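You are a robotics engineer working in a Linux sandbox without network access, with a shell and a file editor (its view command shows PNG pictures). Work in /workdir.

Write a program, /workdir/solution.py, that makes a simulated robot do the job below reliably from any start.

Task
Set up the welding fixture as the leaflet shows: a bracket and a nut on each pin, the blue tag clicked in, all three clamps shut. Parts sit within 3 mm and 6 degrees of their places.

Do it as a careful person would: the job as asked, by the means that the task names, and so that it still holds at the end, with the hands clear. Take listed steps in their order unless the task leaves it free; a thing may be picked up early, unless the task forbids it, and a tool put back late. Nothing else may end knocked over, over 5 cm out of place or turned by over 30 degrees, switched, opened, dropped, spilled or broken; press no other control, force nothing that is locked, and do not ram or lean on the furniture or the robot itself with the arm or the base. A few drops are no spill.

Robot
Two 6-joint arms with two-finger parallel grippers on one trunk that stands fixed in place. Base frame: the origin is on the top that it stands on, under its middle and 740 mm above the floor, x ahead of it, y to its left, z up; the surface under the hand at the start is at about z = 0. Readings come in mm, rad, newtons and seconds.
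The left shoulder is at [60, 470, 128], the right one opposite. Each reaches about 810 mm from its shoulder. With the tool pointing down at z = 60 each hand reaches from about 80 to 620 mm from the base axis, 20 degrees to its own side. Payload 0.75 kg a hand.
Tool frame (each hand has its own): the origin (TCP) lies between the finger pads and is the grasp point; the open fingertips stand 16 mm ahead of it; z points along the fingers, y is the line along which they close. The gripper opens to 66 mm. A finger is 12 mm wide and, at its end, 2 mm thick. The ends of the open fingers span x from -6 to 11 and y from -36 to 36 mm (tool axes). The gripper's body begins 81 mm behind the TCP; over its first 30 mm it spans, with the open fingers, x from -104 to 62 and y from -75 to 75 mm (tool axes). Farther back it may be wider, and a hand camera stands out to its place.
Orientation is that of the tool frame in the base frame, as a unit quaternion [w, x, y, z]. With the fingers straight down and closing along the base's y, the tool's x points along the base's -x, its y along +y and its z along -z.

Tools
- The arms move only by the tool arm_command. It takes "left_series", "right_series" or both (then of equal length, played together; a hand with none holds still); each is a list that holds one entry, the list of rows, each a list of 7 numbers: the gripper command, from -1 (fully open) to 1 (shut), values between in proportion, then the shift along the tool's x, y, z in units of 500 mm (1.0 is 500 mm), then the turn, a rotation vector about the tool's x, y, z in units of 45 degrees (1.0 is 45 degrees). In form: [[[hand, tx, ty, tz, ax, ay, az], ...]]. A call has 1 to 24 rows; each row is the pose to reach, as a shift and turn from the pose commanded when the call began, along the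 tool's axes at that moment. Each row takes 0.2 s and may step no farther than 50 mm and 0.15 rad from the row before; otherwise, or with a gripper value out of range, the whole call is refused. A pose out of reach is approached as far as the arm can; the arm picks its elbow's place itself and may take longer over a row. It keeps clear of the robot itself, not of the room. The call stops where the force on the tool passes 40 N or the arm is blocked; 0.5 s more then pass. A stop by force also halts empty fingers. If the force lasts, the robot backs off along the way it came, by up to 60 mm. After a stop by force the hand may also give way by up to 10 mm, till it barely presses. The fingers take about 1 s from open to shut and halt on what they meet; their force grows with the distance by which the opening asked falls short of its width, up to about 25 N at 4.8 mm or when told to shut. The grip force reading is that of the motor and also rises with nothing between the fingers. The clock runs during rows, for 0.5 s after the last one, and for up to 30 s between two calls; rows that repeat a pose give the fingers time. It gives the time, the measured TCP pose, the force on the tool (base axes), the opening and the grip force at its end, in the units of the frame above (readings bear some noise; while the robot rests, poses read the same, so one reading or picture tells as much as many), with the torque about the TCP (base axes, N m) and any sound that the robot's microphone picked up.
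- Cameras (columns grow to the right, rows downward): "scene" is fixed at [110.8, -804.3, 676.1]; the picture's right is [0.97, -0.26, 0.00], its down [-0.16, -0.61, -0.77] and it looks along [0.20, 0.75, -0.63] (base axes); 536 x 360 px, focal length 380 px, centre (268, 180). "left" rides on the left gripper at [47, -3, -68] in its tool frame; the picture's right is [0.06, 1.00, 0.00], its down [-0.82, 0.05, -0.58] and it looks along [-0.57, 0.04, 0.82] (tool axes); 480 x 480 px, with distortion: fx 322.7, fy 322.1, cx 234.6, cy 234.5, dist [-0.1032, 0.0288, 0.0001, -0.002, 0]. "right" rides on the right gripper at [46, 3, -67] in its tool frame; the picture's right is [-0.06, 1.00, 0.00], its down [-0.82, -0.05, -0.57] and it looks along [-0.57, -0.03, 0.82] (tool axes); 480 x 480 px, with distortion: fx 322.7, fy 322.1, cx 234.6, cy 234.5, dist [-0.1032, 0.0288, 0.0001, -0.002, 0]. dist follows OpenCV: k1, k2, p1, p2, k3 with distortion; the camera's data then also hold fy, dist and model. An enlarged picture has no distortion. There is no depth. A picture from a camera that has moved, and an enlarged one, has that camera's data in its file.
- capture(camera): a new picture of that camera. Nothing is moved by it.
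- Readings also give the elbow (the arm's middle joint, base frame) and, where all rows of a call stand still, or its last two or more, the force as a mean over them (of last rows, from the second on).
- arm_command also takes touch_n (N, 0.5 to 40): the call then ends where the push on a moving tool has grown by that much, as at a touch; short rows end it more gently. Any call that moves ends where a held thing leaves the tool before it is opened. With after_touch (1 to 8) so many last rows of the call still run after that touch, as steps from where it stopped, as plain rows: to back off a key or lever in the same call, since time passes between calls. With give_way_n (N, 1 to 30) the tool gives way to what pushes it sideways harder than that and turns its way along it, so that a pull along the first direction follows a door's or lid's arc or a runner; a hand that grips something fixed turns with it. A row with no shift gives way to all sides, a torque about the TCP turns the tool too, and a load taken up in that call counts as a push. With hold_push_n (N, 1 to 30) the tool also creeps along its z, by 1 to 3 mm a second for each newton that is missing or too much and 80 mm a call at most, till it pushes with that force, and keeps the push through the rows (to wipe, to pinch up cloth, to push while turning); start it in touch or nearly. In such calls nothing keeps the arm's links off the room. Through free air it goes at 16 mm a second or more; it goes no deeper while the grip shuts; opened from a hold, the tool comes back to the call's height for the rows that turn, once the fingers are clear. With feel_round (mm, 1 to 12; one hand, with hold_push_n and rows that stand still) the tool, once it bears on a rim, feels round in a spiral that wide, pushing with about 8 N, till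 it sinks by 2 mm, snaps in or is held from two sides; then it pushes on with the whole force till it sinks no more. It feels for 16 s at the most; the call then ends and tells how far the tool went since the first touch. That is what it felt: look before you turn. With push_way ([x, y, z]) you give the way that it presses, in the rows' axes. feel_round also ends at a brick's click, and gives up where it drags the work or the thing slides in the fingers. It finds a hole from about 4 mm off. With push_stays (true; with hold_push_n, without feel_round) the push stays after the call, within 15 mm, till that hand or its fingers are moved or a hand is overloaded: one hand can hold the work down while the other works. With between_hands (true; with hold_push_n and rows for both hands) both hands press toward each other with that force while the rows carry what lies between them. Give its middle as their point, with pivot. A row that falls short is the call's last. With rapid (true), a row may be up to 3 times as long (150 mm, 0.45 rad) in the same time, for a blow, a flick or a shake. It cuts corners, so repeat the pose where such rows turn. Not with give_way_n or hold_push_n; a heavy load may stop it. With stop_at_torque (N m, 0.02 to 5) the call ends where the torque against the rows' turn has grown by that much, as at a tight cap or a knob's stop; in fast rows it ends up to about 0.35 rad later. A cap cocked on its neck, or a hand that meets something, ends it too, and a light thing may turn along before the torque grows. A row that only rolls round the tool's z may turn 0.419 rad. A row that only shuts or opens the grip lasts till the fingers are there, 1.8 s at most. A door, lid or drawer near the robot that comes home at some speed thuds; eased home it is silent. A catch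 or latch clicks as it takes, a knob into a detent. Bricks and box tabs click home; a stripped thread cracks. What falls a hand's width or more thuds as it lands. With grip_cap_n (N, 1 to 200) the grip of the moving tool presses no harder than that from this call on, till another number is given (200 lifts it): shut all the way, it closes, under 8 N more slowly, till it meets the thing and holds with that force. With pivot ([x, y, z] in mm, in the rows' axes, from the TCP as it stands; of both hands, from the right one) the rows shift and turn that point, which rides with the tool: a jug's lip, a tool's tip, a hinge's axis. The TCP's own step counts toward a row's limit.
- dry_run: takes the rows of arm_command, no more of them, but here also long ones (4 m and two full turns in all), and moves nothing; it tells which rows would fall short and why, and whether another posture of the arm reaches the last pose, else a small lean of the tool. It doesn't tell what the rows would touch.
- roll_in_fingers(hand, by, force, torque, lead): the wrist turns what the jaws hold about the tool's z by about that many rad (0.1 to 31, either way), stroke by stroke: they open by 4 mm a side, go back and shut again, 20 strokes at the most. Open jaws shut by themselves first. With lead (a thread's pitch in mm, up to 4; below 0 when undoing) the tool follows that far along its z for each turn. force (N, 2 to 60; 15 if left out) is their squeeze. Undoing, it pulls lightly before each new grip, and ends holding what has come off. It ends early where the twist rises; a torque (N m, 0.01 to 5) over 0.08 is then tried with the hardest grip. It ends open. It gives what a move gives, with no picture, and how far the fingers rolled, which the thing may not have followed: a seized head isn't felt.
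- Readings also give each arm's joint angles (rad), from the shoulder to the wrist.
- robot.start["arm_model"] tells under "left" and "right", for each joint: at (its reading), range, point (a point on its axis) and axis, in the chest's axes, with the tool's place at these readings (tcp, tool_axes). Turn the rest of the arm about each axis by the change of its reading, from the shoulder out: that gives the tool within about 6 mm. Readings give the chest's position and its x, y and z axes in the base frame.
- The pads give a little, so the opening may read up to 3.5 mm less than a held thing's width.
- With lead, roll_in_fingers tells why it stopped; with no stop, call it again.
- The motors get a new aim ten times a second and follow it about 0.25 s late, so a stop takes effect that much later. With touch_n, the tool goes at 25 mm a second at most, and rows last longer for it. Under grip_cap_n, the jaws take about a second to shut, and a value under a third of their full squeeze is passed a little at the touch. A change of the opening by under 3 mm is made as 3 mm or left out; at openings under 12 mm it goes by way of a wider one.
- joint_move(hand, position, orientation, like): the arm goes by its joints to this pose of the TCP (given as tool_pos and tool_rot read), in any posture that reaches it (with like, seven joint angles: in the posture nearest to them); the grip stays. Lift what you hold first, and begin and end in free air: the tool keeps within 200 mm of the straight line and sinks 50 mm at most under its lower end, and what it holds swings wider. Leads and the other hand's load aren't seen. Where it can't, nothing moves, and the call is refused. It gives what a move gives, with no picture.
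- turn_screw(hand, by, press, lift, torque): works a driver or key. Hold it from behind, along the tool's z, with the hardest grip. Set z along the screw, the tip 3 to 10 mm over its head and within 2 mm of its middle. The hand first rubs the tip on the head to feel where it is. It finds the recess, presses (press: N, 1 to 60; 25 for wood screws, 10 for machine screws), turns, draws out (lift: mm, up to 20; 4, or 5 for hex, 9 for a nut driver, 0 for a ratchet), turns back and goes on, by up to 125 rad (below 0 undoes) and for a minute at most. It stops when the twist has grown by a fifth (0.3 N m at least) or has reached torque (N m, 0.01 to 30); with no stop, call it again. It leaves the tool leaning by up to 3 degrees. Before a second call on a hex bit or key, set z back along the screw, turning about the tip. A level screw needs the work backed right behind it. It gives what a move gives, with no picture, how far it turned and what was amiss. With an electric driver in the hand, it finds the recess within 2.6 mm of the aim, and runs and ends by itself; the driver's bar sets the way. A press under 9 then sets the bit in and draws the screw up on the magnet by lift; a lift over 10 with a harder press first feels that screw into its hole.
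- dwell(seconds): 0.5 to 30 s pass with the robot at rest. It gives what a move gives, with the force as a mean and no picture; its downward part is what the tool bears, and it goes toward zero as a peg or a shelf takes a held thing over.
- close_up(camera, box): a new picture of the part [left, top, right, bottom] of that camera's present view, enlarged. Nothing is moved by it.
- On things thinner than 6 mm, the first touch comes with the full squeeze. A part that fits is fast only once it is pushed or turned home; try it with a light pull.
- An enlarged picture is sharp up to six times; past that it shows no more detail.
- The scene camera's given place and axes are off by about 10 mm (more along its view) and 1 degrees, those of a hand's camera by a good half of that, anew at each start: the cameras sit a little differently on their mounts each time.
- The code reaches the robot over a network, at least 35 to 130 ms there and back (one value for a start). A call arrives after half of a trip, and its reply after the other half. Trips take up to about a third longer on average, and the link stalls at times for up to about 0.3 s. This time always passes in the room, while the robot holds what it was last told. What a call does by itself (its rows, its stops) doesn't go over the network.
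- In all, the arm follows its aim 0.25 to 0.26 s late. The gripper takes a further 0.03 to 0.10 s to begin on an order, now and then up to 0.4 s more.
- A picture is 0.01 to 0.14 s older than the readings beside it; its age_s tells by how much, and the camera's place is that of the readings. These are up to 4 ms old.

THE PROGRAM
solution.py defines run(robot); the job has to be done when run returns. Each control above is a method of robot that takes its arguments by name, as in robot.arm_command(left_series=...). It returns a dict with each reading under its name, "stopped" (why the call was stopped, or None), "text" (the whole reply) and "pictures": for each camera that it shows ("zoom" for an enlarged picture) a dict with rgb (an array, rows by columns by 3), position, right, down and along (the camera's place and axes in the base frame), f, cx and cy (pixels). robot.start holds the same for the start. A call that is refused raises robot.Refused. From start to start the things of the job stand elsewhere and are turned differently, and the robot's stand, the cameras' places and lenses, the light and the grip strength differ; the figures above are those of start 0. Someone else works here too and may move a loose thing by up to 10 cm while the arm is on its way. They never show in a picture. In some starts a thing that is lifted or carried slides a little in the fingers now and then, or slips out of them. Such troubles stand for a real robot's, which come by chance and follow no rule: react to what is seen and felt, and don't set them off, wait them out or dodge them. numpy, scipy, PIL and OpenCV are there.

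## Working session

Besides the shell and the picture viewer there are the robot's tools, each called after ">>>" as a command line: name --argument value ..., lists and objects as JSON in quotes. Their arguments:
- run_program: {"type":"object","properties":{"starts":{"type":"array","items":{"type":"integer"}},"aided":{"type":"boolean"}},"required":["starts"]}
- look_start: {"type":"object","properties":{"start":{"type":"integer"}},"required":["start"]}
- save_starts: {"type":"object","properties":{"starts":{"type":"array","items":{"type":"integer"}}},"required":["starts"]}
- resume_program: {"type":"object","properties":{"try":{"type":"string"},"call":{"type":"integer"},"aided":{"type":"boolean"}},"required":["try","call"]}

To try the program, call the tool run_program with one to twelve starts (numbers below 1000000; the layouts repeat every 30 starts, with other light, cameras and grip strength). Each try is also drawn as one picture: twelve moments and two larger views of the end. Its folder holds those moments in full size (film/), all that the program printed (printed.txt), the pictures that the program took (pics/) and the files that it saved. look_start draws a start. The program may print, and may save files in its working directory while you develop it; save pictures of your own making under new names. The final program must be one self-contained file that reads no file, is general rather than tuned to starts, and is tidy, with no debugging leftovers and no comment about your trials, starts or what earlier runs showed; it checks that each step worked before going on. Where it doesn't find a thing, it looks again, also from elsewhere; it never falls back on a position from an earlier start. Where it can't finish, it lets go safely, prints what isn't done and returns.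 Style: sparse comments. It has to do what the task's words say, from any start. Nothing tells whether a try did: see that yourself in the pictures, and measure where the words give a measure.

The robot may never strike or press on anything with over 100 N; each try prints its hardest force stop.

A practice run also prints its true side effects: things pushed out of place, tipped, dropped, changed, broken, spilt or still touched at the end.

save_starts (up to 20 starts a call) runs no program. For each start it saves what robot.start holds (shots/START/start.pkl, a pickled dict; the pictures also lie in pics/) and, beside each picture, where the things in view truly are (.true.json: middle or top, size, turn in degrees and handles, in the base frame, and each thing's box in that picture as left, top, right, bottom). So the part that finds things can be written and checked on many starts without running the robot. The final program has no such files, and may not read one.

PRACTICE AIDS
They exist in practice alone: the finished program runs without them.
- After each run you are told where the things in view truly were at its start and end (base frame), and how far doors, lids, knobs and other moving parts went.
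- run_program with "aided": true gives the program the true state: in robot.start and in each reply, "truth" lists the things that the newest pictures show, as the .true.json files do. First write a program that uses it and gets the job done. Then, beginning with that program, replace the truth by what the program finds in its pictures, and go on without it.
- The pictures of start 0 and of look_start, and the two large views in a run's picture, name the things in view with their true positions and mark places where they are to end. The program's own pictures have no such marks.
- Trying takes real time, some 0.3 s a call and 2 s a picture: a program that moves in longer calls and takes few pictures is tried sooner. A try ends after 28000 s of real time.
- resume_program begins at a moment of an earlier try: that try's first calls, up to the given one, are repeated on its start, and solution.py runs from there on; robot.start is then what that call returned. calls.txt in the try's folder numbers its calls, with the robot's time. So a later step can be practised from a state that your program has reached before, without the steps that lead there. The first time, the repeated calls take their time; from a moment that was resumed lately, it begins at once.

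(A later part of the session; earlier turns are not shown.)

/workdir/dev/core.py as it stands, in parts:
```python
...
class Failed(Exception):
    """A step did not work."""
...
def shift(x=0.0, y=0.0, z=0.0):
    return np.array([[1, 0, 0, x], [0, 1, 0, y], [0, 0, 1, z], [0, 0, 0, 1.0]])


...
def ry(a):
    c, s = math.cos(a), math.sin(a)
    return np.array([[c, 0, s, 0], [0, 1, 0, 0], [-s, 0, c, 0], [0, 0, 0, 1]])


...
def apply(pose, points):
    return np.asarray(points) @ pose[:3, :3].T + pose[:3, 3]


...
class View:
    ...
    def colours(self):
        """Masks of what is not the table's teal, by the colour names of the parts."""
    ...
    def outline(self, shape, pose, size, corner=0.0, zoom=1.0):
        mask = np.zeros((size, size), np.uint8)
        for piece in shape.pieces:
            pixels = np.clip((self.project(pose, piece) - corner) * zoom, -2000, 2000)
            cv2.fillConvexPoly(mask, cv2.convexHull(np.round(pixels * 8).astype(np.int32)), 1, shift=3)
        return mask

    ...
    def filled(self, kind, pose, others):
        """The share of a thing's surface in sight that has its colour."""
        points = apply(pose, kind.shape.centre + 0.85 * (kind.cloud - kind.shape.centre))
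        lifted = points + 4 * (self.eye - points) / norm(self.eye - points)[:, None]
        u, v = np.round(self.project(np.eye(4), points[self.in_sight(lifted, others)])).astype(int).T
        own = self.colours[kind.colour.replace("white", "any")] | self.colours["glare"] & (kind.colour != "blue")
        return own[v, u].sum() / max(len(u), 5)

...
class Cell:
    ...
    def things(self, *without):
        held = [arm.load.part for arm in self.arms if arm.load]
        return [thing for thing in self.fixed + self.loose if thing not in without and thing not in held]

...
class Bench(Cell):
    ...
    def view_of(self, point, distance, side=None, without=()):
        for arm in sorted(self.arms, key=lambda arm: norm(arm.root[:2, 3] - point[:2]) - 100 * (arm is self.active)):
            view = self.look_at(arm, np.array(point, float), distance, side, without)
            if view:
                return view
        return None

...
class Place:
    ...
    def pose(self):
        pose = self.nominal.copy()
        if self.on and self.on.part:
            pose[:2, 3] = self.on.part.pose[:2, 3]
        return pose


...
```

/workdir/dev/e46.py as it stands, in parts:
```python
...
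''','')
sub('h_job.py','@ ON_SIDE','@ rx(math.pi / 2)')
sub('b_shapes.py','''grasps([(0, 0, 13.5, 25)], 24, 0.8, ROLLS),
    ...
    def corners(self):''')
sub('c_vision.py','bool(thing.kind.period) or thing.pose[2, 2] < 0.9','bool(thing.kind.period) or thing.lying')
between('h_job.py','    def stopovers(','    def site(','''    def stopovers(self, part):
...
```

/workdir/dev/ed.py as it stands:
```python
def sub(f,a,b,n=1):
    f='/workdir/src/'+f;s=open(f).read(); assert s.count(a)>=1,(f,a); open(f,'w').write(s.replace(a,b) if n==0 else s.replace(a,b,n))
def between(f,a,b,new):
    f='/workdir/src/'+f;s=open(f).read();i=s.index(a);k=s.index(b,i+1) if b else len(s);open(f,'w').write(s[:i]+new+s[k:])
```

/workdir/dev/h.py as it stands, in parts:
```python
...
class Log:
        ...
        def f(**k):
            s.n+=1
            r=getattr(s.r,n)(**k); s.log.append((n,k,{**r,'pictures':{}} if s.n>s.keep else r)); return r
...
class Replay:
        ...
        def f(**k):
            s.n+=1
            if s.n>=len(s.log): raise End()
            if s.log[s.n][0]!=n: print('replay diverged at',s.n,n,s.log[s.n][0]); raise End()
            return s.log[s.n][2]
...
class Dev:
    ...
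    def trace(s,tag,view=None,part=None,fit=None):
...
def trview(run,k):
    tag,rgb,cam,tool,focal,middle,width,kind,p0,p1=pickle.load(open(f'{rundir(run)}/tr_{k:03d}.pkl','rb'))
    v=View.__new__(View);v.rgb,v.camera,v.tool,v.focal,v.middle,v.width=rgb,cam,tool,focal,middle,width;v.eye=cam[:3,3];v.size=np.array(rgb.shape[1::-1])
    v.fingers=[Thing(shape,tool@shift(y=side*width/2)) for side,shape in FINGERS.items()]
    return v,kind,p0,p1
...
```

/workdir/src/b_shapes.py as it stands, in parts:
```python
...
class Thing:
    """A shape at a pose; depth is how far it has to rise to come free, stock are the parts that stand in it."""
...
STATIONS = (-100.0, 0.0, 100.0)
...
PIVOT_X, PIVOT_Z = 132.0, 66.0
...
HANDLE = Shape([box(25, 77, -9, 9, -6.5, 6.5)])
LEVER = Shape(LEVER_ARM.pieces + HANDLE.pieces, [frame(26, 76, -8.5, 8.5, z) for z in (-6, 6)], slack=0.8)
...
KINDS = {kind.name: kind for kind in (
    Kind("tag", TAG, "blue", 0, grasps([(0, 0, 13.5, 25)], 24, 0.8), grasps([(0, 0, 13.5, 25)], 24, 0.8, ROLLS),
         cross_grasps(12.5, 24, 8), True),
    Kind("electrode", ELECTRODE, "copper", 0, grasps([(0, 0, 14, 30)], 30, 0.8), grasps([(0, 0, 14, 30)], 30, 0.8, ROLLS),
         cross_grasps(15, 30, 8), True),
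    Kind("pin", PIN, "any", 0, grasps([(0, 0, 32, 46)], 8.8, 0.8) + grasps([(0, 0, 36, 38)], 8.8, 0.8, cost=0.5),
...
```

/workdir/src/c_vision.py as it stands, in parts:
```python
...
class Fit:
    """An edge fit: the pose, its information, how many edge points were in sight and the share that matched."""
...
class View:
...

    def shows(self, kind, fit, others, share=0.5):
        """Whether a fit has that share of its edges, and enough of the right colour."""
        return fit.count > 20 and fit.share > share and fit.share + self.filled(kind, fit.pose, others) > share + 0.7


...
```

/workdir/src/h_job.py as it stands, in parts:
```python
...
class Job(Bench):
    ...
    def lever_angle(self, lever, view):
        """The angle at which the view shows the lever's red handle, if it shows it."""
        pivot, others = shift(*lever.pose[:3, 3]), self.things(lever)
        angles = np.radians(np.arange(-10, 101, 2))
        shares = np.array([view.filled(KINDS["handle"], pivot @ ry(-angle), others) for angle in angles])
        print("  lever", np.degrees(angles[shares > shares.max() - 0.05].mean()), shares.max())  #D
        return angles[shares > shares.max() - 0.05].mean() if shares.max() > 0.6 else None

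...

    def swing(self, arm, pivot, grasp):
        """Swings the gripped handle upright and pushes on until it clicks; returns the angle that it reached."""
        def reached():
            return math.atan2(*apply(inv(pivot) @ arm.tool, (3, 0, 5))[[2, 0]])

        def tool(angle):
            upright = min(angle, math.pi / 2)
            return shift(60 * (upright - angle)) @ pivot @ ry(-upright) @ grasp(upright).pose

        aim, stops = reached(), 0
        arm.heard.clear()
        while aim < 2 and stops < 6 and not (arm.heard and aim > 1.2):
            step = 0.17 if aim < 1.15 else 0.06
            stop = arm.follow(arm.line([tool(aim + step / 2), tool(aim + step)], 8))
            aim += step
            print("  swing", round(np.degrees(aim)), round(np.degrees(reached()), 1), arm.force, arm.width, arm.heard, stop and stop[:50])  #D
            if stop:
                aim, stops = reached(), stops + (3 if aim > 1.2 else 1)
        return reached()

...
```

View /workdir/v/a.png

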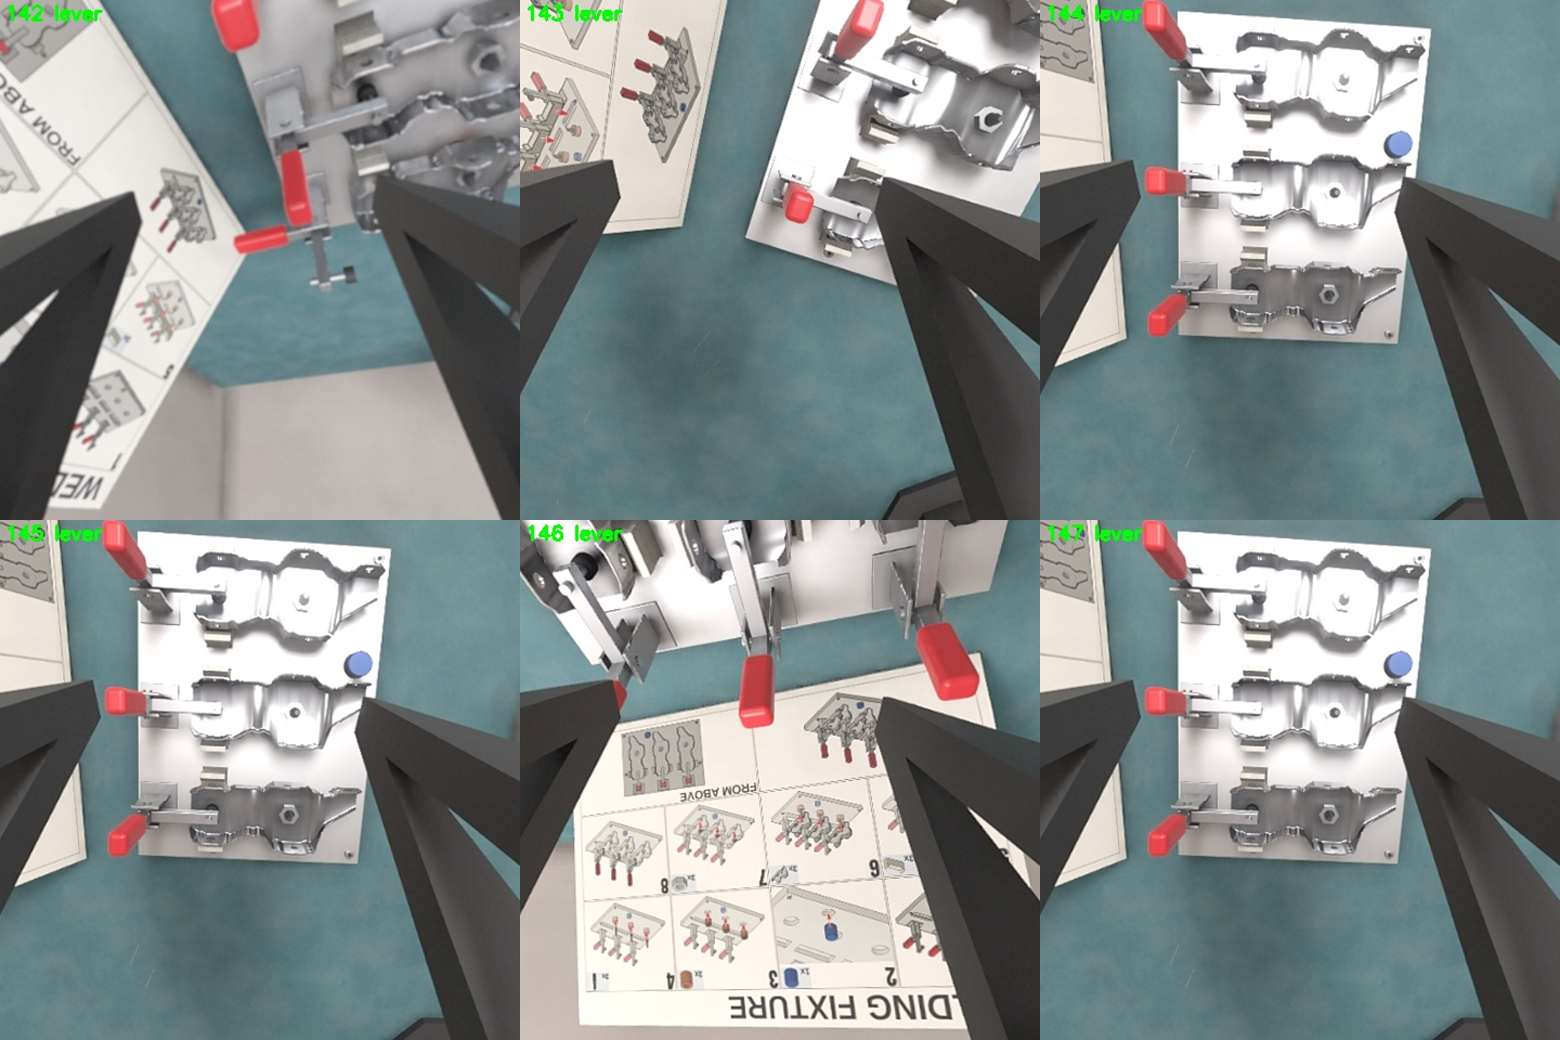

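```bash
cd /workdir/src; cat e_cell.py f_search.py
```

```text
# ---------------------------------------------------------------- the work cell

def reach_cost(q):
    """Grows as the arm nears its full stretch or a joint's end."""
    return (np.clip(1 - np.minimum(q - LOWEST, HIGHEST - q) / 0.3, 0, 1) ** 2).sum()


class Cell:
    """Both arms, what stands around them, and the ways between."""

    def __init__(self, robot):
        self.arms = [Arm(robot, "right"), Arm(robot, "left")]
        self.plate, self.leaflet = Thing(PLATE, np.eye(4)), Thing(LEAFLET, shift(PIVOT_X + 115))
        self.levers = [Thing(LEVER, shift(PIVOT_X, y, PIVOT_Z)) for y in STATIONS]
        self.mast, *self.walls = (Thing(shape, np.eye(4)) for shape in (MAST, *WALLS))
        self.feet = [Thing(ARM_FOOT, np.eye(4)) for _ in self.arms]
        self.fixed, self.loose = [], []
        self.active, self.setbacks, self.blocked = None, 0, 0
        self.chance = np.random.default_rng(0)

    def things(self, *without):
        held = [arm.load.part for arm in self.arms if arm.load]
        return [thing for thing in self.fixed + self.loose if thing not in without and thing not in held]

    def room(self, arm, q, things):
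        least = arm.gaps(q, max(arm.opening, arm.width), things).min()
        if arm.load:
            points = apply(arm.tool_at(q) @ arm.load.seat, arm.load.part.kind.cloud)
            least = min(least, points[:, 2].min(), *gaps(things, points))
        return least

    def sweep(self, arm, corners):
        """Joint values, one for each row, along straight legs in joint space."""
        dense = np.concatenate([np.linspace(a, b, 13)[1:] for a, b in zip(corners, corners[1:])])
        dense = np.r_[[corners[0]], dense]
        poses = [forward(q) for q in dense]
        moves = np.array([to_vector(inv(a) @ b) for a, b in zip(poses, poses[1:])])
        stride = 22 if arm.load else 32
        along = np.r_[0, np.cumsum(np.maximum(norm(moves[:, :3]) / stride, norm(moves[:, 3:]) / 0.125) + 1e-6)]
        steps = np.full(math.ceil(along[-1]) + 2, 1.0)
        steps[[0, -2, -1]] = 0.5, 0.6, 0.3
        at = np.cumsum(steps) / steps.sum() * along[-1]
        return np.array([np.interp(at, along, column) for column in dense.T]).T

    def route(self, arm, goal):
        """A free way to the goal: straight if it can be, else up and over, else by a detour."""
        things, start = self.things() + [Thing(CLUTTER, np.eye(4))], arm.aim
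        ends = [(arm.tool_at(q)[:3, 3], self.room(arm, q, things)) for q in (start, goal)]

        def free(corners, wanted):
            path = self.sweep(arm, corners)
            path = np.r_[path, (path + np.r_[corners[:1], path[:-1]]) / 2]
            for q in self.chance.permutation(path):
                at = arm.tool_at(q)[:3, 3]
                if self.room(arm, q, things) < min([wanted] + [room - 2 + norm(at - end) / 8 for end, room in ends]):
                    return False
            return True

        def raised(q, height, inward):
            pose = arm.tool_at(q)
            pose[2, 3] = max(pose[2, 3], height)
            toward = arm.root[:2, 3] - pose[:2, 3]
            found = (arm.solve(shift(*toward / norm(toward) * back) @ pose) for back in range(inward, inward + 200, 20))
            return next((q for q in found if q is not None), q)

        ways = [(height, 0) for height in (0, 110, 140, 180, 220, 260)] + list(itertools.product((130, 200), (50, 100, 160)))
        for way in ways[3 * self.blocked:]:
            corners = [start, raised(start, *way), raised(goal, *way), goal]
            if free(corners, 18):
                return self.sweep(arm, corners)
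        return self.sweep(arm, self.detour(arm, start, goal, free))

    def detour(self, arm, start, goal, free):
        """Grows trees of free joint values from both ends until they meet."""
        trees, weights = [[[start]], [[goal]]], np.array([1, 1, 0.7, 0.5, 0.5, 0.25])
        for turn in range(1200):
            own, other, wanted = trees[turn % 2], trees[1 - turn % 2], 15 if turn < 400 else 8
            origin = own[self.chance.integers(len(own))][-1]
            aim = np.clip(origin + self.chance.normal(size=6) * self.chance.uniform(0.02, 0.3) / weights, LOWEST, HIGHEST)
            branch = min(own, key=lambda branch: norm((branch[-1] - aim) * weights))
            if arm.tool_at(aim)[2, 3] < 360 and arm.tool_at(aim)[2, 2] < -0.4 and free([branch[-1], aim], wanted):
                own.append(branch + [aim])
                nearest = min(other, key=lambda branch: norm((branch[-1] - aim) * weights))
                if free([aim, nearest[-1]], wanted):
                    corners = (own[-1] + nearest[::-1])[::-1 if turn % 2 else 1]
                    for i in range(len(corners) - 2, 0, -1):
                        if free([corners[i - 1], corners[i + 1]], wanted):
                            del corners[i]
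                    return corners
        raise Failed("no free way")

    def travel(self, arm, goal):
        if self.active not in (None, arm):
            self.park(self.active)
        self.active = arm
        path = self.route(arm, goal)
        arm.bias *= 0.5
        stop = arm.follow(path)
        self.blocked = self.blocked + 1 if stop else 0
        if stop:
            arm.follow(path[norm(path - arm.q).argmin()::-1][:5])
            raise Failed(stop)
        arm.sync()

    def park(self, arm):
        self.travel(arm, inverse(shift(210, -20 * arm.sign, 150) @ pointing_down()))
        self.active = None

    def viewpoint(self, arm, point, distance, turn, roll=0.0):
        """Joint values from which the camera has the point a little above the middle of its picture."""
        pose = turn @ rx(roll)
        pose[:3, 3] = point - apply(pose, arm.mount[:3, 3] + distance * np.array([-0.42, 0, 0.91]))
        return arm.solve(pose)

    def look_at(self, arm, point, distance, side=None, without=()):
        """Takes a picture of the point from as steep a free place as the arm reaches, if wanted from one side."""
        things, options = self.things(*without), []
        avoided = self.things() + [Thing(MAST_ZONE, self.mast.pose)]
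        for yaw, pitch in itertools.product(np.arange(24) * math.pi / 12, (-0.45, -0.3, -0.15, 0, 0.15, 0.3)):
            q = self.viewpoint(arm, point, distance, pointing_down(yaw, pitch))
            if q is not None:
                cost = 4 * (pitch + 0.45) ** 2 + reach_cost(q) + 0.1 * abs(q - arm.aim).max()
                if side is not None:
                    cost = 4 * pitch ** 2 + reach_cost(q) - math.cos(yaw - side)
                options.append((cost, q))
        for _, q in sorted(options, key=lambda option: option[0]):
            eye = (arm.tool_at(q) @ arm.mount)[:3, 3]
            if (self.room(arm, q, avoided) >= 15 and arm.gaps(q, WIDEST, avoided).min() >= 15
                    and not any(thing.hides([point], eye)[0] for thing in things)):
                self.travel(arm, q)
                if not arm.load and arm.opening < WIDEST:
                    arm.grip(WIDEST)
                return arm.look()
        return None

    def find_fixture(self):
        """Finds the plate, and by looking at it calibrates both arms."""
        for arm in self.arms[::-1]:
            arm.sync()
            self.park(arm)
        self.fixed = []
        for arm in self.arms:
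            arm.base_frame, arm.sightings = np.eye(4), []
            arm.set_calibration(0 * CALIBRATION_SPREAD)
        views, pitch = [], (-0.1, 0.2, 0.05)[self.setbacks % 3]
        for arm in self.arms:
            for x, y, yaw in ((250, 200, 0.5), (240, 130, 1.1)):
                self.travel(arm, arm.solve(shift(x, y * arm.sign, 300) @ pointing_down(-yaw * arm.sign, pitch)))
                views.append(arm.look())
        base = inv(find_plate(views))
        for arm in self.arms:
            arm.base_frame = base
            arm.set_calibration(arm.calibration)
        self.fixed = [self.plate, self.leaflet, self.mast, *self.walls, *self.feet, *self.levers,
                      *(Thing(CLAMP_FOOT, shift(PIVOT_X, y)) for y in STATIONS)]
        self.place_stand()
        if not all(self.calibrate(arm) for arm in self.arms[::-1]):
            raise Failed("the fixture was not found")

    def place_stand(self):
        """Puts the arms' feet, the mast and the walls where the calibration has the shoulders."""
        for foot, arm in zip(self.feet, self.arms):
            foot.pose = shift(*arm.root[:2, 3])
        right, left = (foot.pose[:2, 3] for foot in self.feet)
        for thing in self.mast, *self.walls:
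            thing.pose = shift(*(left + right) / 2) @ rz(math.atan2(*(left - right)[::-1]) - math.pi / 2) @ shift(-60)

    def calibrate(self, arm):
        agreed, seen_from = 0, []
        for _ in range(24):
            options = []
            for _ in range(2000):
                x, y, distance, yaw, pitch, roll = self.chance.uniform(
                    (-30, -100, 170, -math.pi, -0.45, -0.25), (50, 100, 330, math.pi, 0.4, 0.25))
                if agreed < 2:
                    x, y, distance, pitch = 20, y / 3, distance / 4 + 260, pitch / 2
                q = self.viewpoint(arm, np.array([x, y, TOP]), distance, pointing_down(yaw, pitch), roll)
                if q is not None and arm.tool_at(q)[2, 3] > (200 if agreed < 2 else 120) and reach_cost(q) < 0.5:
                    options.append(q)
                if len(options) == 25:
                    break
            options.sort(key=lambda q: -min([norm((q - p) * (2, 2, 1.5, 1.5, 1.5, 0.6)) for p in seen_from] or [0]))
            q = next((q for q in options if self.room(arm, q, self.things()) >= ROOMY
                      and self.room(arm, q, [Thing(t.shape, shift(z=30) @ t.pose) for t in self.fixed]) >= ROOMY), None)
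            if q is None:
                continue
            seen_from.append(q)
            self.travel(arm, q)
            view, others = arm.look(), self.things(self.plate)
            pose = view.scan(PLATE, np.eye(4), others, *((48, 0.12) if agreed < 3 else (16, 0.04)), shift(*PLATE.centre))
            fit = view.fit(PLATE, pose, others, [40] * 3 + [0.2] * 3, reach=8)
            if fit.count > 80 and fit.share > 0.7:
                arm.sight_plate(view, fit)
                agreed = arm.calibrate()
            if agreed >= 11:
                break
        self.place_stand()
        return agreed >= 7


# ---------------------------------------------------------------- finding the parts

COUNTS = {"tag": 1, "electrode": 3, "pin": 3, "block": 3, "bracket": 3, "nut": 3, "holder": 1}


class Lost(Failed):
    def __init__(self, part):
        super().__init__(f"the {part.kind.name} is not where it was")
        self.part = part


class Bench(Cell):
    """The cell with the loose parts on its table."""

    def __init__(self, robot):
        super().__init__(robot)
        # What the holder should have, as long as that has not been seen.
        self.slots = [(KINDS[name], shift(x, y, z) @ rz(math.pi / 2))
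                      for name, x, z in (("pin", 18, PIN_SEAT), ("nut", -18, HOLDER_TOP)) for y in HOLDER_ROW]
        self.last_seen, self.mirages = None, []

    def parts(self, name):
        return [thing for thing in self.loose if thing.kind.name == name]

    def missing(self):
        known = [thing.kind for thing in self.loose] + [kind for kind, _ in self.slots]
        return [KINDS[name] for name, count in COUNTS.items() if known.count(KINDS[name]) < count]

    def forget(self, thing):
        self.last_seen = thing.pose[:3, 3] * (1, 1, 0)
        self.slots += [(part.kind, inv(thing.pose) @ part.pose) for part in thing.stock]
        self.loose = [other for other in self.loose if other is not thing and other not in thing.stock]
        for other in self.loose:
            other.stock = [part for part in other.stock if part is not thing]

    def view_of(self, point, distance, side=None, without=()):
        for arm in sorted(self.arms, key=lambda arm: norm(arm.root[:2, 3] - point[:2]) - 100 * (arm is self.active)):
            view = self.look_at(arm, np.array(point, float), distance, side, without)
            if view:
                return view
        return None

    def survey(self):
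        """Looks over the table with each arm and finds the leaflet; returns the views."""
        views = [self.look_at(arm, np.array([230, 140 * arm.sign, 30.0]), 340, without=[self.leaflet])
                 or self.look_at(arm, np.array([150, 200 * arm.sign, 80.0]), 300, without=[self.leaflet])
                 for arm in sorted(self.arms, key=lambda arm: arm is not self.active)]
        views = [view for view in views if view]
        self.leaflet.pose = find_leaflet(views, self.things(self.leaflet))
        return views

    def notice(self, view):
        """Takes in the missing things that the view shows; returns the places of doubtful ones."""
        doubtful = []
        found = view.detect(self.missing(), self.things(), self.last_seen is not None)
        for score, kind, pose in sorted(found, key=lambda entry: -entry[0]):
            thing = Thing(kind.shape, pose, kind)
            fit = view.locate(thing, self.things(), 8) if score > 0.55 else Fit(pose)
            centre = apply(fit.pose, kind.shape.centre)
            if (any(other.gap([centre]) < 5 for other in self.things()) or kind not in self.missing()
                    or sum(mirage.kind is kind and mirage.gap([centre]) < 5 for mirage in self.mirages) > 1):
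                continue
            if fit.share > 0.45 and score + fit.share > 1.25:
                thing.pose = fit.pose
                self.loose.append(thing)
            elif score > 0.45 or kind.colour in ("blue", "copper"):
                doubtful.append(centre)
        return doubtful

    def ledges(self):
        """What a falling part may land on above the table, and at what height."""
        return ([(self.plate, TOP)] + [(bracket, bracket.pose[2, 3] + 2) for bracket in self.parts("bracket")]
                + [(holder, level) for holder in self.parts("holder") for level in (HOLDER_TOP, PIN_SEAT)])

    def stray(self, view):
        """A spot on a ledge where the view shows the telling colour of a missing part, if there is one."""
        for kind in (kind for kind in self.missing() if kind.colour in ("blue", "copper")):
            mask = np.uint8(view.colours[kind.colour])
            for part in self.parts(kind.name):
                mask[cv2.dilate(view.outline(kind.shape, part.pose, len(mask)), np.ones((9, 9))) > 0] = 0
            for pixel in cv2.connectedComponentsWithStats(cv2.erode(mask, np.ones((5, 5))))[3][1:]:
                for under, level in self.ledges():
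                    spot = view.on_level([pixel], level + kind.width / 2)[0] * (1, 1, 0)
                    if under.gap([spot + (0, 0, level - 1)]) < 5:
                        return spot
        return None

    def look_on_top(self, near, side):
        """Looks for fallen parts on the ledges, where most do not stand out by their colour."""
        spots = [(near + (x, y, level - 1), under)
                 for x, y in itertools.product((0, -45, 45), repeat=2) for under, level in self.ledges()]
        spots = [(spot, under) for spot, under in spots if under.gap([spot]) < 10]
        if not spots or not self.view_of(near + (0, 0, 65), 170, side):
            return
        for kind, (spot, under) in itertools.product(self.missing(), spots):
            if kind in self.missing() and kind.grasps:
                view = self.active.look([spot + (0, 0, 15)], kind.shape.radius + 30)
                fit = view.recognise(kind, spot, spot[2] + 1, self.things(), 26)
                if 0.3 < fit.share < 0.7:
                    fit = view.leaning(Thing(kind.shape, fit.pose), self.things())
                part, centre = Thing(kind.shape, fit.pose, kind), apply(fit.pose, kind.shape.centre)
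                self.trace("top", view, part, fit)  #D
                if (fit.count > 55 and view.shows(kind, fit, self.things(), 0.7) and under.gap([(*centre[:2], spot[2])]) < 3
                        and gaps(self.things(under), centre[None]).min() > 4):
                    self.loose.append(part)
                    if under.shape is HOLDER:
                        self.shelve(part, under)

    def shelve(self, part, holder):
        part.depth = 0 if part.lying else HOLDER_TOP + 6 - part.pose[2, 3]
        holder.stock.append(part)

    def search(self, near=None, views=()):
        """Looks at the least known part of the table, again and again, until nothing is missing."""
        spots = np.array(list(itertools.product(range(-45, 700, 30), range(-720, 631, 30), [1.0])))
        spots = spots[[all(thing.gap([point]) > 0 for thing in self.fixed) for point in apply(self.mast.pose, spots)]]
        grid, likely = apply(self.mast.pose, spots), np.exp(-(norm((spots - (310, -30, 1)) / (340, 560, 1)) ** 4))
        between = norm(grid[:, None] - grid)
        wanted = likely if near is None else 0.02 * likely + np.exp(-(norm(grid - near) / 120) ** 2)
        doubts, views, stray = np.ones(len(grid)), list(views), None
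        for turn in range(45 if near is None else 16):
            if near is not None and turn % 5 == 2 and self.missing():
                self.look_on_top(near if stray is None else stray, self.chance.uniform(-math.pi, math.pi))
                stray = None
            if not self.missing():
                return
            if not views:
                hand = self.active.tool[:3, 3] if self.active else np.zeros(3)
                gain = (between < 150) @ wanted / (1 + norm(grid - hand) / 700)
                weights = wanted * (between[gain.argmax()] < 150)
                target = weights @ grid / weights.sum() + (0, 0, TOP + 2)
                wanted *= 1 - 0.7 * np.exp(-(norm(grid - target) / 110) ** 2)
                side = self.chance.uniform(-math.pi, math.pi) if turn > 12 else None
                views = [self.view_of(target, 330 if turn % 4 < 3 else 270, side)]
            view = views.pop()
            if view is None:
                continue
            doubtful = self.notice(view)
            stray = self.stray(view) if stray is None else stray
            self.trace("search", view)  #D
            seen = view.in_sight(grid, self.things()) & (norm(grid - view.eye) < 1.45 * view.eye[2])
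            u, v = view.project(np.eye(4), grid[seen]).astype(int).T
            strange = np.uint8((view.colours["any"] | view.colours["blue"]) & view.open_table(self.things()))
            strange = cv2.dilate(cv2.erode(strange, np.ones((7, 7))), np.ones((45, 45)))
            wanted[seen] *= np.where(strange[v, u], 0.6, 0.02)
            wanted[[any(thing.gap([point]) < 8 for thing in self.loose) for point in grid]] = 0
            for point in doubtful:
                nearest = norm(grid - point).argmin()
                wanted[nearest] += 12 * doubts[nearest] * likely[nearest]
                doubts[between[nearest] < 70] *= 0.1
        self.mirages.clear()
        raise Failed("not found: " + ", ".join(kind.name for kind in self.missing()))

    def stock(self, holder):
        """Finds which row of the holder has the pins and which the nuts."""
        for side in (None, math.pi / 2, -math.pi / 2, 0):
            view = self.view_of(holder.pose[:3, 3] + (0, 0, 30), 230, side)
            if view is None:
                continue
            holder.pose = view.locate(holder, self.things(holder), 8).pose
            guesses = []
            for turn in (0, math.pi):
                stock = [Thing(kind.shape, holder.pose @ rz(turn) @ slot, kind) for kind, slot in self.slots]
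                guesses.append((np.mean([view.locate(part, self.things(), 2).share for part in stock]), stock))
            (worse, _), (better, stock) = sorted(guesses, key=lambda guess: guess[0])
            print("stock", round(worse, 2), round(better, 2))  #D
            if better > worse + 0.15:
                for part in stock:
                    self.shelve(part, holder)
                self.loose, self.slots = self.loose + stock, []
                return
        raise Lost(holder)
```

```bash
cd /workdir/dev; cat h.py; grep -n "handle\|LEVER" ../src/b_shapes.py
```

```text
# development harness: logging, replay, overlays
import sys,pickle,glob,time,copy,os
sys.path.insert(0,'/workdir/dev')
import core
from core import *
from mont import mont
np.set_printoptions(precision=2,suppress=True,linewidth=200)
class Log:
    keep=0
    def __init__(s,robot): s.r=robot; s.log=[('start',{},robot.start)]; s.start=robot.start; s.Refused=robot.Refused; s.n=0; s.views=[]
    def __getattr__(s,n):
        if n.startswith('__'): raise AttributeError(n)
        def f(**k):
            s.n+=1
            r=getattr(s.r,n)(**k); s.log.append((n,k,{**r,'pictures':{}} if s.n>s.keep else r)); return r
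        return f
    def __reduce__(s): return (type(None),())
    def save(s): pickle.dump(s.log,open('log.pkl','wb'))
class End(BaseException): pass
class Replay:
    class Refused(Exception): pass
    def __init__(s,run):
        s.log=pickle.load(open(rundir(run)+'/log.pkl','rb')); s.start=s.log[0][2]; s.n=0
    def __reduce__(s): return (type(None),())
    def __getattr__(s,n):
        if n.startswith('__'): raise AttributeError(n)
        def f(**k):
            s.n+=1
            if s.n>=len(s.log): raise End()
            if s.log[s.n][0]!=n: print('replay diverged at',s.n,n,s.log[s.n][0]); raise End()
            return s.log[s.n][2]
        return f
def rundir(run): return glob.glob(f'/workdir/runs/{run}')[0] if '_' in run else glob.glob(f'/workdir/runs/{run}*')[0]
def draw(view,items,scale=1,gam=.7,crop=None,others=()):
    im=((view.rgb[...,::-1]/255.)**gam*255).astype(np.uint8);o=np.zeros(2)
    if crop is not None:
        c,h=crop;o=np.clip(np.round(c).astype(int)-h,0,480-2*h);im=im[o[1]:o[1]+2*h,o[0]:o[0]+2*h]
    im=cv2.resize(im,None,fx=scale,fy=scale,interpolation=cv2.INTER_CUBIC)
    for shape,pose,col in items:
        if not shape.lines: continue
        P,_=view.edges(shape,pose,others)
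        for u in view.project(pose,P): cv2.circle(im,tuple(np.round(((u-o+.5)*scale-.5)*4).astype(int).tolist()),3,col,-1,cv2.LINE_AA,2)
    return im
def f2(v): return '['+' '.join(f'{x:.1f}' for x in v)+']'
DEG=np.array([1,1,1,57.3,57.3,57.3])
def refresh(j):
    for p in j.loose: p.kind=KINDS[p.kind.name];p.shape=p.kind.shape
    for p in j.places: p.kind=KINDS[p.kind.name]
    j.plate.shape=PLATE
    for t in j.levers: t.shape=LEVER;t.pose[0,3]=PIVOT_X
    j.leaflet.shape=LEAFLET;j.mast.shape=MAST
    for t in j.feet: t.shape=ARM_FOOT
    for t,sh in zip(getattr(j,'walls',[]),WALLS): t.shape=sh
    return j
def ck(run,n): return refresh(pickle.load(open(rundir(run)+f'/ck_{n}.pkl','rb')))
class Dev:
    """tracing and checkpoints for a Job"""
    def __init__(s,robot,ckpt=None):
        s.R=Log(robot);s.k=0;s.base=0;s.out=open('trace.txt','w')
        if ckpt:
            s.job=pickle.load(open(glob.glob(f'/workdir/runs/{ckpt[0]}*/ck_{ckpt[1]}.pkl')[0],'rb'));s.base=ckpt[1]
            for a in s.job.arms:
                a.robot=s.R;a.berth=getattr(a,"berth",None)
                if not hasattr(a,'lens'): a.lens=pickle.load(open('/workdir/shots/6/start.pkl','rb'))['pictures'][a.side]
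                if a.load: a.load.part.kind=KINDS[a.load.part.kind.name]
            refresh(s.job)
            for k,v in dict(mirages=[],blocked=0,shunned=set(),reviewed=False,errand=None,setbacks=0,clicked=True,presses=0,slots=[],last_seen=None).items(): s.job.__dict__.setdefault(k,v)
            if not hasattr(s.job.loose[0],'stock'):
                for t in s.job.fixed+s.job.loose: t.stock=[]
                s.job.parts('holder')[0].stock=s.job.spare('pin')+s.job.spare('nut')
            for p in s.job.loose: p.kind=KINDS[p.kind.name];p.shape=p.kind.shape
            for p in s.job.places: p.kind=KINDS[p.kind.name]
        else: s.job=None
        Job.trace=lambda job,*a: (setattr(s,'job',job),s.trace(*a))
        core.print=s.note
    @property
    def n(s): return s.base+s.R.n
    def note(s,*a):
        print(s.n,*[f2(x) if isinstance(x,np.ndarray) else x for x in a],file=s.out,flush=True)
        if isinstance(a[0],str) and a[0].startswith(('trouble','Giving','Not done','The fix')): print(s.n,*a)
    def trace(s,tag,view=None,part=None,fit=None):
        if tag=='step': s.ckpt('step');return
        if tag=='over': s.job.berth=view;s.ckpt('over');return
        if tag=='search':
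            s.k+=1;s.note(f'#{s.k}',tag,view.arm.side[0],[k.name for k in s.job.missing()])
            im=draw(view,[(t.shape,t.pose,(0,255,255)) for t in s.job.loose]);cv2.putText(im,f'{s.k} {tag}',(4,18),0,.6,(0,255,0),2)
            cv2.imwrite(f'tr_{s.k:03d}.jpg',im)
            pickle.dump((tag,view.rgb,view.camera,view.tool,view.focal,view.middle,view.width,None,None,None),open(f'tr_{s.k:03d}.pkl','wb'));return
        s.k+=1;d=to_vector(inv(part.pose)@fit.pose)*DEG
        s.note(f'#{s.k}',tag,part.kind.name if part.kind else '',view.arm.side[0],f2(d),fit.count,f'{fit.share:.2f}',part.kind and f'{view.filled(part.kind,fit.pose,s.job.things(part)):.2f}',f'x{view.focal[0]/322:.1f}')
        im=draw(view,[(part.shape,fit.pose,(0,255,255))],others=s.job.things(part));cv2.putText(im,f'{s.k} {tag}',(4,18),0,.6,(0,255,0),2)
        cv2.imwrite(f'tr_{s.k:03d}.jpg',im)
        pickle.dump((tag,view.rgb,view.camera,view.tool,view.focal,view.middle,view.width,part.kind and part.kind.name,part.pose,fit.pose),open(f'tr_{s.k:03d}.pkl','wb'))
    def ckpt(s,why=''):
        pickle.dump(s.job,open(f'ck_{s.n}.pkl','wb'));s.note('ckpt',why)
def skipping():
    rec=Job.recover
    def recover(j,trouble):
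        rec(j,trouble)
        if (j.setbacks>2 or 'not found' in str(trouble)) and j.errand and not any(a.load for a in j.arms):
            part,place=j.errand;core.print('trouble: SKIP',part.kind.name);j.errand=None;j.setbacks=0
            if part in j.loose: j.loose.remove(part);j.fixed.insert(3,part)
            for o in j.loose: o.stock=[p for p in o.stock if p is not part]
            COUNTS[part.kind.name]-=1;j.clicked|=part.kind.name=='tag'
            j.places=[p for p in j.places if p is not place and p.on is not place and not (p.on and p.on.on is place)]
    Job.recover=recover
def go(robot,ckpt=None):
    D=Dev(robot,ckpt);j=D.job
    try:
        if ckpt:
            try:
                j.work()
            except Failed as e: print('giving up',e)
            j.withdraw();print([w for w,_ in j.undone()])
        else: core.run(D.R)
    finally: D.R.save()
def trmont(run,ks,cols=4,size=400,out='/workdir/v/a.png'):
    mont([cv2.imread(f'{rundir(run)}/tr_{k:03d}.jpg') for k in ks],out,cols,size)
def trview(run,k):
    tag,rgb,cam,tool,focal,middle,width,kind,p0,p1=pickle.load(open(f'{rundir(run)}/tr_{k:03d}.pkl','rb'))
    v=View.__new__(View);v.rgb,v.camera,v.tool,v.focal,v.middle,v.width=rgb,cam,tool,focal,middle,width;v.eye=cam[:3,3];v.size=np.array(rgb.shape[1::-1])
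    v.fingers=[Thing(shape,tool@shift(y=side*width/2)) for side,shape in FINGERS.items()]
    return v,kind,p0,p1
def dropping(counts,seed,tilt=('tag','electrode')):
    """dev only: lets go of parts during the first lift"""
    rng=np.random.default_rng(seed);leave=Berth.leave;done=set()
    def f(b):
        a=b.arm
        if a.load and counts.get(a.load.part.kind.name,0)>0 and id(a.load.part) not in done:
            name=a.load.part.kind.name;counts[name]-=1;done.add(id(a.load.part))
            h=min(rng.uniform(22,48),b.length);T=b.tool(h);a.slide(b.tool(min(h,b.bend)),T)
            if name in tilt:
                for s in (1,-1):
                    U=T@ry(s*0.7)
                    if U[2,2]<-0.45 and a.solve(U) is not None: a.slide(U);T=U;break
            v=np.r_[rng.normal(size=2)*1.5,3]
            w=a.width;a.opening=min(w+9,66);a.slide(shift(*v*3)@T,step=3,hold=3)
            a.grip(0);core.print('trouble: DROPPED',name,round(h))
            a.slide(b.tool(b.length))
            raise Failed('the held thing left the tool')
        leave(b)
    Berth.leave=f
def dropping2(counts,seed):
    """dev only: lets go of parts on the way"""
    rng=np.random.default_rng(seed);travel=Cell.travel;done=set();keep=[]
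    def f(j,a,goal):
        if a.load and counts.get(a.load.part.kind.name,0)>0 and id(a.load.part) not in done:
            name=a.load.part.kind.name;counts[name]-=1;done.add(id(a.load.part));keep.append(a.load.part)
            path=j.route(a,goal);k=min(int(rng.integers(1,10)),len(path)-3)
            poses=list(a.commands(list(path[:k+3])))
            ser=a.series(poses);rows=ser[a.side+'_series'][0];w=a.width
            for r in rows[k-1:]: r[0]=1-2*min(w+7,66)/66
            try: a.note(a.robot.arm_command(**ser));a.command=poses[-1]
            except a.robot.Refused as e: core.print('trouble: REFUSED');a.aim=a.q;return travel(j,a,goal)
            a.grip(min(w+9,66));a.grip(0);core.print('trouble: DROPPED',name,k,a.tool[:3,3].round())
            raise Failed('the held thing left the tool')
        travel(j,a,goal)
    Cell.travel=f
197:# About the pivot, as it stands when open: arm, pad, bolt and stem, and the handle.
198:LEVER_ARM = Shape([box(-5, 5, -5, 5, 0, 67), apply(shift(z=58) @ ry(math.pi / 2), drum(7, -24.5, -15.5)),
201:LEVER = Shape(LEVER_ARM.pieces + HANDLE.pieces, [frame(26, 76, -8.5, 8.5, z) for z in (-6, 6)], slack=0.8)
296:    Kind("handle", HANDLE, "red", 2 * math.pi))}
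```

```bash
cd /workdir/dev; sed -n 190,205p ../src/b_shapes.py; cat > lev.py <<'EOF'
from h import *
import re,collections
angles=np.radians(np.arange(-10,101,2))
def old(v,lever,others):
    pivot=shift(*lever.pose[:3,3])
    sh=np.array([v.filled(KINDS['handle'],pivot@ry(-a),others) for a in angles])
    return np.degrees(angles[sh>sh.max()-.05].mean()),sh.max()
def new(v,lever,others):
    pivot=shift(*lever.pose[:3,3]);size=v.size[0]
    bodies=np.array([v.outline(HANDLE,pivot@ry(-a),size) for a in angles])
    covered=sum(v.outline(t.shape,t.pose,size) for t in v.fingers+[Thing(HANDLE,o.pose) for o in others if o.shape is LEVER])
    grow=np.ones((15,15))
    seen=cv2.dilate(covered,grow)==0
    red=v.colours['red']&seen&(cv2.dilate(bodies.max(0),grow)>0)
    bodies=(bodies>0)&seen
    sh=(bodies&red).sum((1,2))/np.maximum((bodies|red).sum((1,2)),100)
    return np.degrees(angles[sh>sh.max()-.05].mean()),sh.max()
if __name__=='__main__':
  for run in sorted(glob.glob('/workdir/runs/05[17]_*')+glob.glob('/workdir/runs/04[678]_*')):
    run=os.path.basename(run);tr=open(f'/workdir/runs/{run}/trace.txt').read()
    ks=[int(k) for k in re.findall(r'#(\d+) lever',tr)]
    if not ks or not os.path.exists(f'/workdir/runs/{run}/tr_{ks[0]:03d}.pkl'): continue
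    state=[0,0,0];last=None
    for k in ks:
        v,_,p0,p1=trview(run,k);i=int(round(p0[1,3]/100))+1;state[i]=90
        if last is not None and np.allclose(last,v.camera): continue
        last=v.camera
        levers=[Thing(LEVER,shift(PIVOT_X,y,PIVOT_Z)@ry(-math.radians(s))) for y,s in zip(STATIONS,state)]
        for j,l in enumerate(levers):
            o=[x for x in levers if x is not l]
            print(run,k,int(i==j),state[j],*('%.0f %.2f'%f(v,l,o) for f in (old,new)))
EOF
time python3 lev.py > lev.txt; wc -l lev.txt; python3 - <<'EOF'
import numpy as np
R=[l.split() for l in open('/workdir/dev/lev.txt')]
A=np.array([[float(x) for x in r[2:]] for r in R])
for own in (1,0):
  for s in (0,90):
    m=(A[:,0]==own)&(A[:,1]==s)
    if m.any():
      print(own,s,m.sum(),'old',np.percentile(A[m,2],[0,5,50,95,100]),np.percentile(A[m,3],[0,5,50]),'new',np.percentile(A[m,4],[0,5,50,95,100]),np.percentile(A[m,5],[0,5,50]))
for r,a in zip(R,A):
    if (abs(a[2]-a[1])>12 and a[3]>.6) or (abs(a[4]-a[1])>10 and a[5]>.35): print(*r)
EOF
```

```text
PIVOT_X, PIVOT_Z = 132.0, 66.0
HOLDER_TOP, PIN_SEAT, HOLDER_ROW = 20.0, 4.0, (-60, 0, 60)

PLATE = Shape([box(-85, 155, -160, 160, 0, TOP)], [frame(-85, 155, -160, 160, TOP)],
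              [ring(12.8, TOP, *TAG_PLACE)] + [ring(15.8, TOP, 0, y) for y in STATIONS]
              + [frame(SLOT_X - 12.6, SLOT_X + 12.6, y - 40.2, y + 40.2, TOP) for y in STATIONS], step=6)
CLAMP_FOOT = Shape([box(-17, 17, -22, 22, TOP, TOP + 3), box(-12, 12, -11, 11, TOP, 74)])
# About the pivot, as it stands when open: arm, pad, bolt and stem, and the handle.
LEVER_ARM = Shape([box(-5, 5, -5, 5, 0, 67), apply(shift(z=58) @ ry(math.pi / 2), drum(7, -24.5, -15.5)),
                   box(-16, 11, -3, 3, 55, 61), box(0, 25, -4, 4, -4, 4)])
HANDLE = Shape([box(25, 77, -9, 9, -6.5, 6.5)])
LEVER = Shape(LEVER_ARM.pieces + HANDLE.pieces, [frame(26, 76, -8.5, 8.5, z) for z in (-6, 6)], slack=0.8)
LEAFLET = Shape([[(x, y, z) for x, z in ((0, 0), (193, 0), (193, 265)) for y in (-210, 210)]],
                [[(0, -210, 2), (191, -210, 265), (191, 210, 265), (0, 210, 2), (0, -210, 2)]], step=8)
MAST = Shape([drum(50, 0, 120), drum(28, 120, 900)])
MAST_ZONE = Shape([drum(50, 0, 900), box(-400, 0, -50, 50, 0, 900)])
729 lev.txt
1 90 243 old [45. 90. 92. 96. 97.] [0.6  0.65 0.81] new [84. 89. 90. 91. 91.] [0.36 0.58 0.71]
0 0 171 old [-6.  0.  2.  4. 53.] [0.78  0.795 0.85 ] new [-9. -1.  0.  1.  3.] [0.67 0.71 0.76]
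0 90 315 old [ 44.  45.  89.  97. 100.] [0.   0.   0.74] new [45. 45. 90. 91. 93.] [0.   0.   0.64]
046_start10 135 0 90 76 0.86 86 0.85
046_start20 135 0 90 64 1.00 87 0.85
046_start23 142 0 90 76 1.00 84 0.65
046_start9 133 0 90 51 1.00 83 0.84
046_start9 136 0 90 51 1.00 83 0.84
047_start43 135 0 90 70 1.00 84 0.75
047_start48 140 0 90 64 1.00 82 0.68
047_start48 143 0 90 64 1.00 82 0.68
047_start51 165 0 90 76 1.00 87 0.54
047_start52 133 0 90 77 1.00 86 0.83
048_start47 143 0 90 53 0.90 82 0.85
048_start47 146 0 90 53 0.90 82 0.85
048_start56 143 0 90 61 0.71 92 0.10
048_start83 145 0 90 68 1.00 82 0.73
048_start83 148 0 90 68 1.00 82 0.73
048_start87 162 0 90 52 1.00 87 0.87
051_start101 136 0 90 69 1.00 83 0.78
051_start103 133 0 90 69 1.00 84 0.71
051_start106 145 0 90 74 1.00 83 0.72
051_start109 139 0 90 76 0.67 83 0.64
057_start112 137 0 90 71 1.00 87 0.84
057_start113 144 0 90 68 0.91 82 0.73
057_start113 147 0 90 68 0.91 82 0.73
057_start114 131 0 90 72 1.00 85 0.79
057_start115 142 0 90 65 1.00 85 0.80
057_start120 132 0 90 76 0.85 84 0.73
057_start122 144 0 90 44 0.94 78 0.84
057_start122 146 1 90 45 0.88 88 0.70
057_start122 147 0 90 44 0.94 78 0.84
057_start123 154 0 0 53 1.00 -9 0.82
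real	0m31.935s
user	0m26.907s
sys	0m4.409s
```

```bash
cd /workdir/dev; sed -n 288,298p ../src/b_shapes.py; python3 - <<'EOF'
from ed import *
sub('c_vision.py','''    def shows(self, kind, fit''','''    def overlaps(self, shape, poses, colour, others):
        """For each pose, how well the shape's outline agrees with the patch of that colour around there."""
        size, grow = self.size[0], np.ones((15, 15))
        bodies = np.array([self.outline(shape, pose, size) for pose in poses])
        seen = cv2.dilate(sum(self.outline(other.shape, other.pose, size) for other in self.fingers + others), grow) == 0
        patch = self.colours[colour] & seen & (cv2.dilate(bodies.max(0), grow) > 0)
        bodies = (bodies > 0) & seen
        return (bodies & patch).sum((1, 2)) / np.maximum((bodies | patch).sum((1, 2)), 100)

    def shows(self, kind, fit''')
between('h_job.py','''        pivot, others = shift(*lever.pose[:3, 3]), self.things(lever)
        angles = np.radians(np.arange(-10''','''    def swing(''','''        pivot, angles = shift(*lever.pose[:3, 3]), np.radians(np.arange(-10, 101, 2))
        others = [Thing(HANDLE, other.pose) for other in self.levers if other is not lever]
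        shares = view.overlaps(HANDLE, [pivot @ ry(-angle) for angle in angles], "red", others)
        print("  lever", np.degrees(angles[shares > shares.max() - 0.05].mean()), shares.max())  #D
        return angles[shares > shares.max() - 0.05].mean() if shares.max() > 0.3 else None

    def see_lever(self, lever):
        """Measures the lever's angle; after a click it may be a little short of upright and still count as shut."""
        pivot, shut = shift(*lever.pose[:3, 3]), 1.3 if lever in self.latched else 1.48
        for side in (math.pi / 2, -math.pi / 2, None):
            view = self.view_of(apply(pivot, (20, 0, 50)), 220, side, [lever])
            angle = view and self.lever_angle(lever, view)
            if angle is not None:
                self.trace("lever", view, lever, Fit(pivot @ ry(-angle)))  #D
                lever.pose = pivot @ ry(-(math.pi / 2 if angle > shut else angle if angle > 0.08 else 0))
                return
        raise Failed("a clamp's handle is not seen")

''')
EOF
grep -n "def between" -A10 ed.py; grep -n "def see_lever" -B10 -A16 ../src/h_job.py
```

```text
         (), cross_grasps(18, 12, 4.5)),
    Kind("block", BLOCK, "white", math.pi, grasps(BLOCK_HOLDS, 24, 0.8), grasps(BLOCK_HOLDS, 24, 0.5, ROLLS),
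         block_cross_grasps()),
    Kind("bracket", BRACKET, "any", 2 * math.pi, grasps(BRACKET_HOLDS, 57, 0.42, yaws=(0, math.pi)),
         grasps(BRACKET_WALLS, 4, 0.5, yaws=(0, math.pi))),
    Kind("nut", NUT, "any", math.pi / 3, grasps([(0, 0, 1.8, 8)], 17, 0.45)),
    Kind("holder", HOLDER, "any", math.pi),
    Kind("button", TAG, "blue", 0, grasps([(0, 0, 26, 26)], 0, 0.45)),
    Kind("handle", HANDLE, "red", 2 * math.pi))}

FINGERS = {side: finger_shape(side) for side in (-1, 1)}
3:def between(f,a,b,new):
4-    f='/workdir/src/'+f;s=open(f).read();i=s.index(a);k=s.index(b,i+1) if b else len(s);open(f,'w').write(s[:i]+new+s[k:])
376-        return best[1:]
377-
378-    def lever_angle(self, lever, view):
379-        """The angle at which the view shows the lever's red handle, if it shows it."""
380-        pivot, angles = shift(*lever.pose[:3, 3]), np.radians(np.arange(-10, 101, 2))
381-        others = [Thing(HANDLE, other.pose) for other in self.levers if other is not lever]
382-        shares = view.overlaps(HANDLE, [pivot @ ry(-angle) for angle in angles], "red", others)
383-        print("  lever", np.degrees(angles[shares > shares.max() - 0.05].mean()), shares.max())  #D
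384-        return angles[shares > shares.max() - 0.05].mean() if shares.max() > 0.3 else None
385-
386:    def see_lever(self, lever):
387-        """Measures the lever's angle; after a click it may be a little short of upright and still count as shut."""
388-        pivot, shut = shift(*lever.pose[:3, 3]), 1.3 if lever in self.latched else 1.48
389-        for side in (math.pi / 2, -math.pi / 2, None):
390-            view = self.view_of(apply(pivot, (20, 0, 50)), 220, side, [lever])
391-            angle = view and self.lever_angle(lever, view)
392-            if angle is not None:
393-                self.trace("lever", view, lever, Fit(pivot @ ry(-angle)))  #D
394-                lever.pose = pivot @ ry(-(math.pi / 2 if angle > shut else angle if angle > 0.08 else 0))
395-                return
396-        raise Failed("a clamp's handle is not seen")
397-
398-    def swing(self, arm, pivot, grasp):
399-        """Swings the gripped handle upright and pushes on until it clicks; returns the angle that it reached."""
400-        def reached():
401-            return math.atan2(*apply(inv(pivot) @ arm.tool, (3, 0, 5))[[2, 0]])
402-
```

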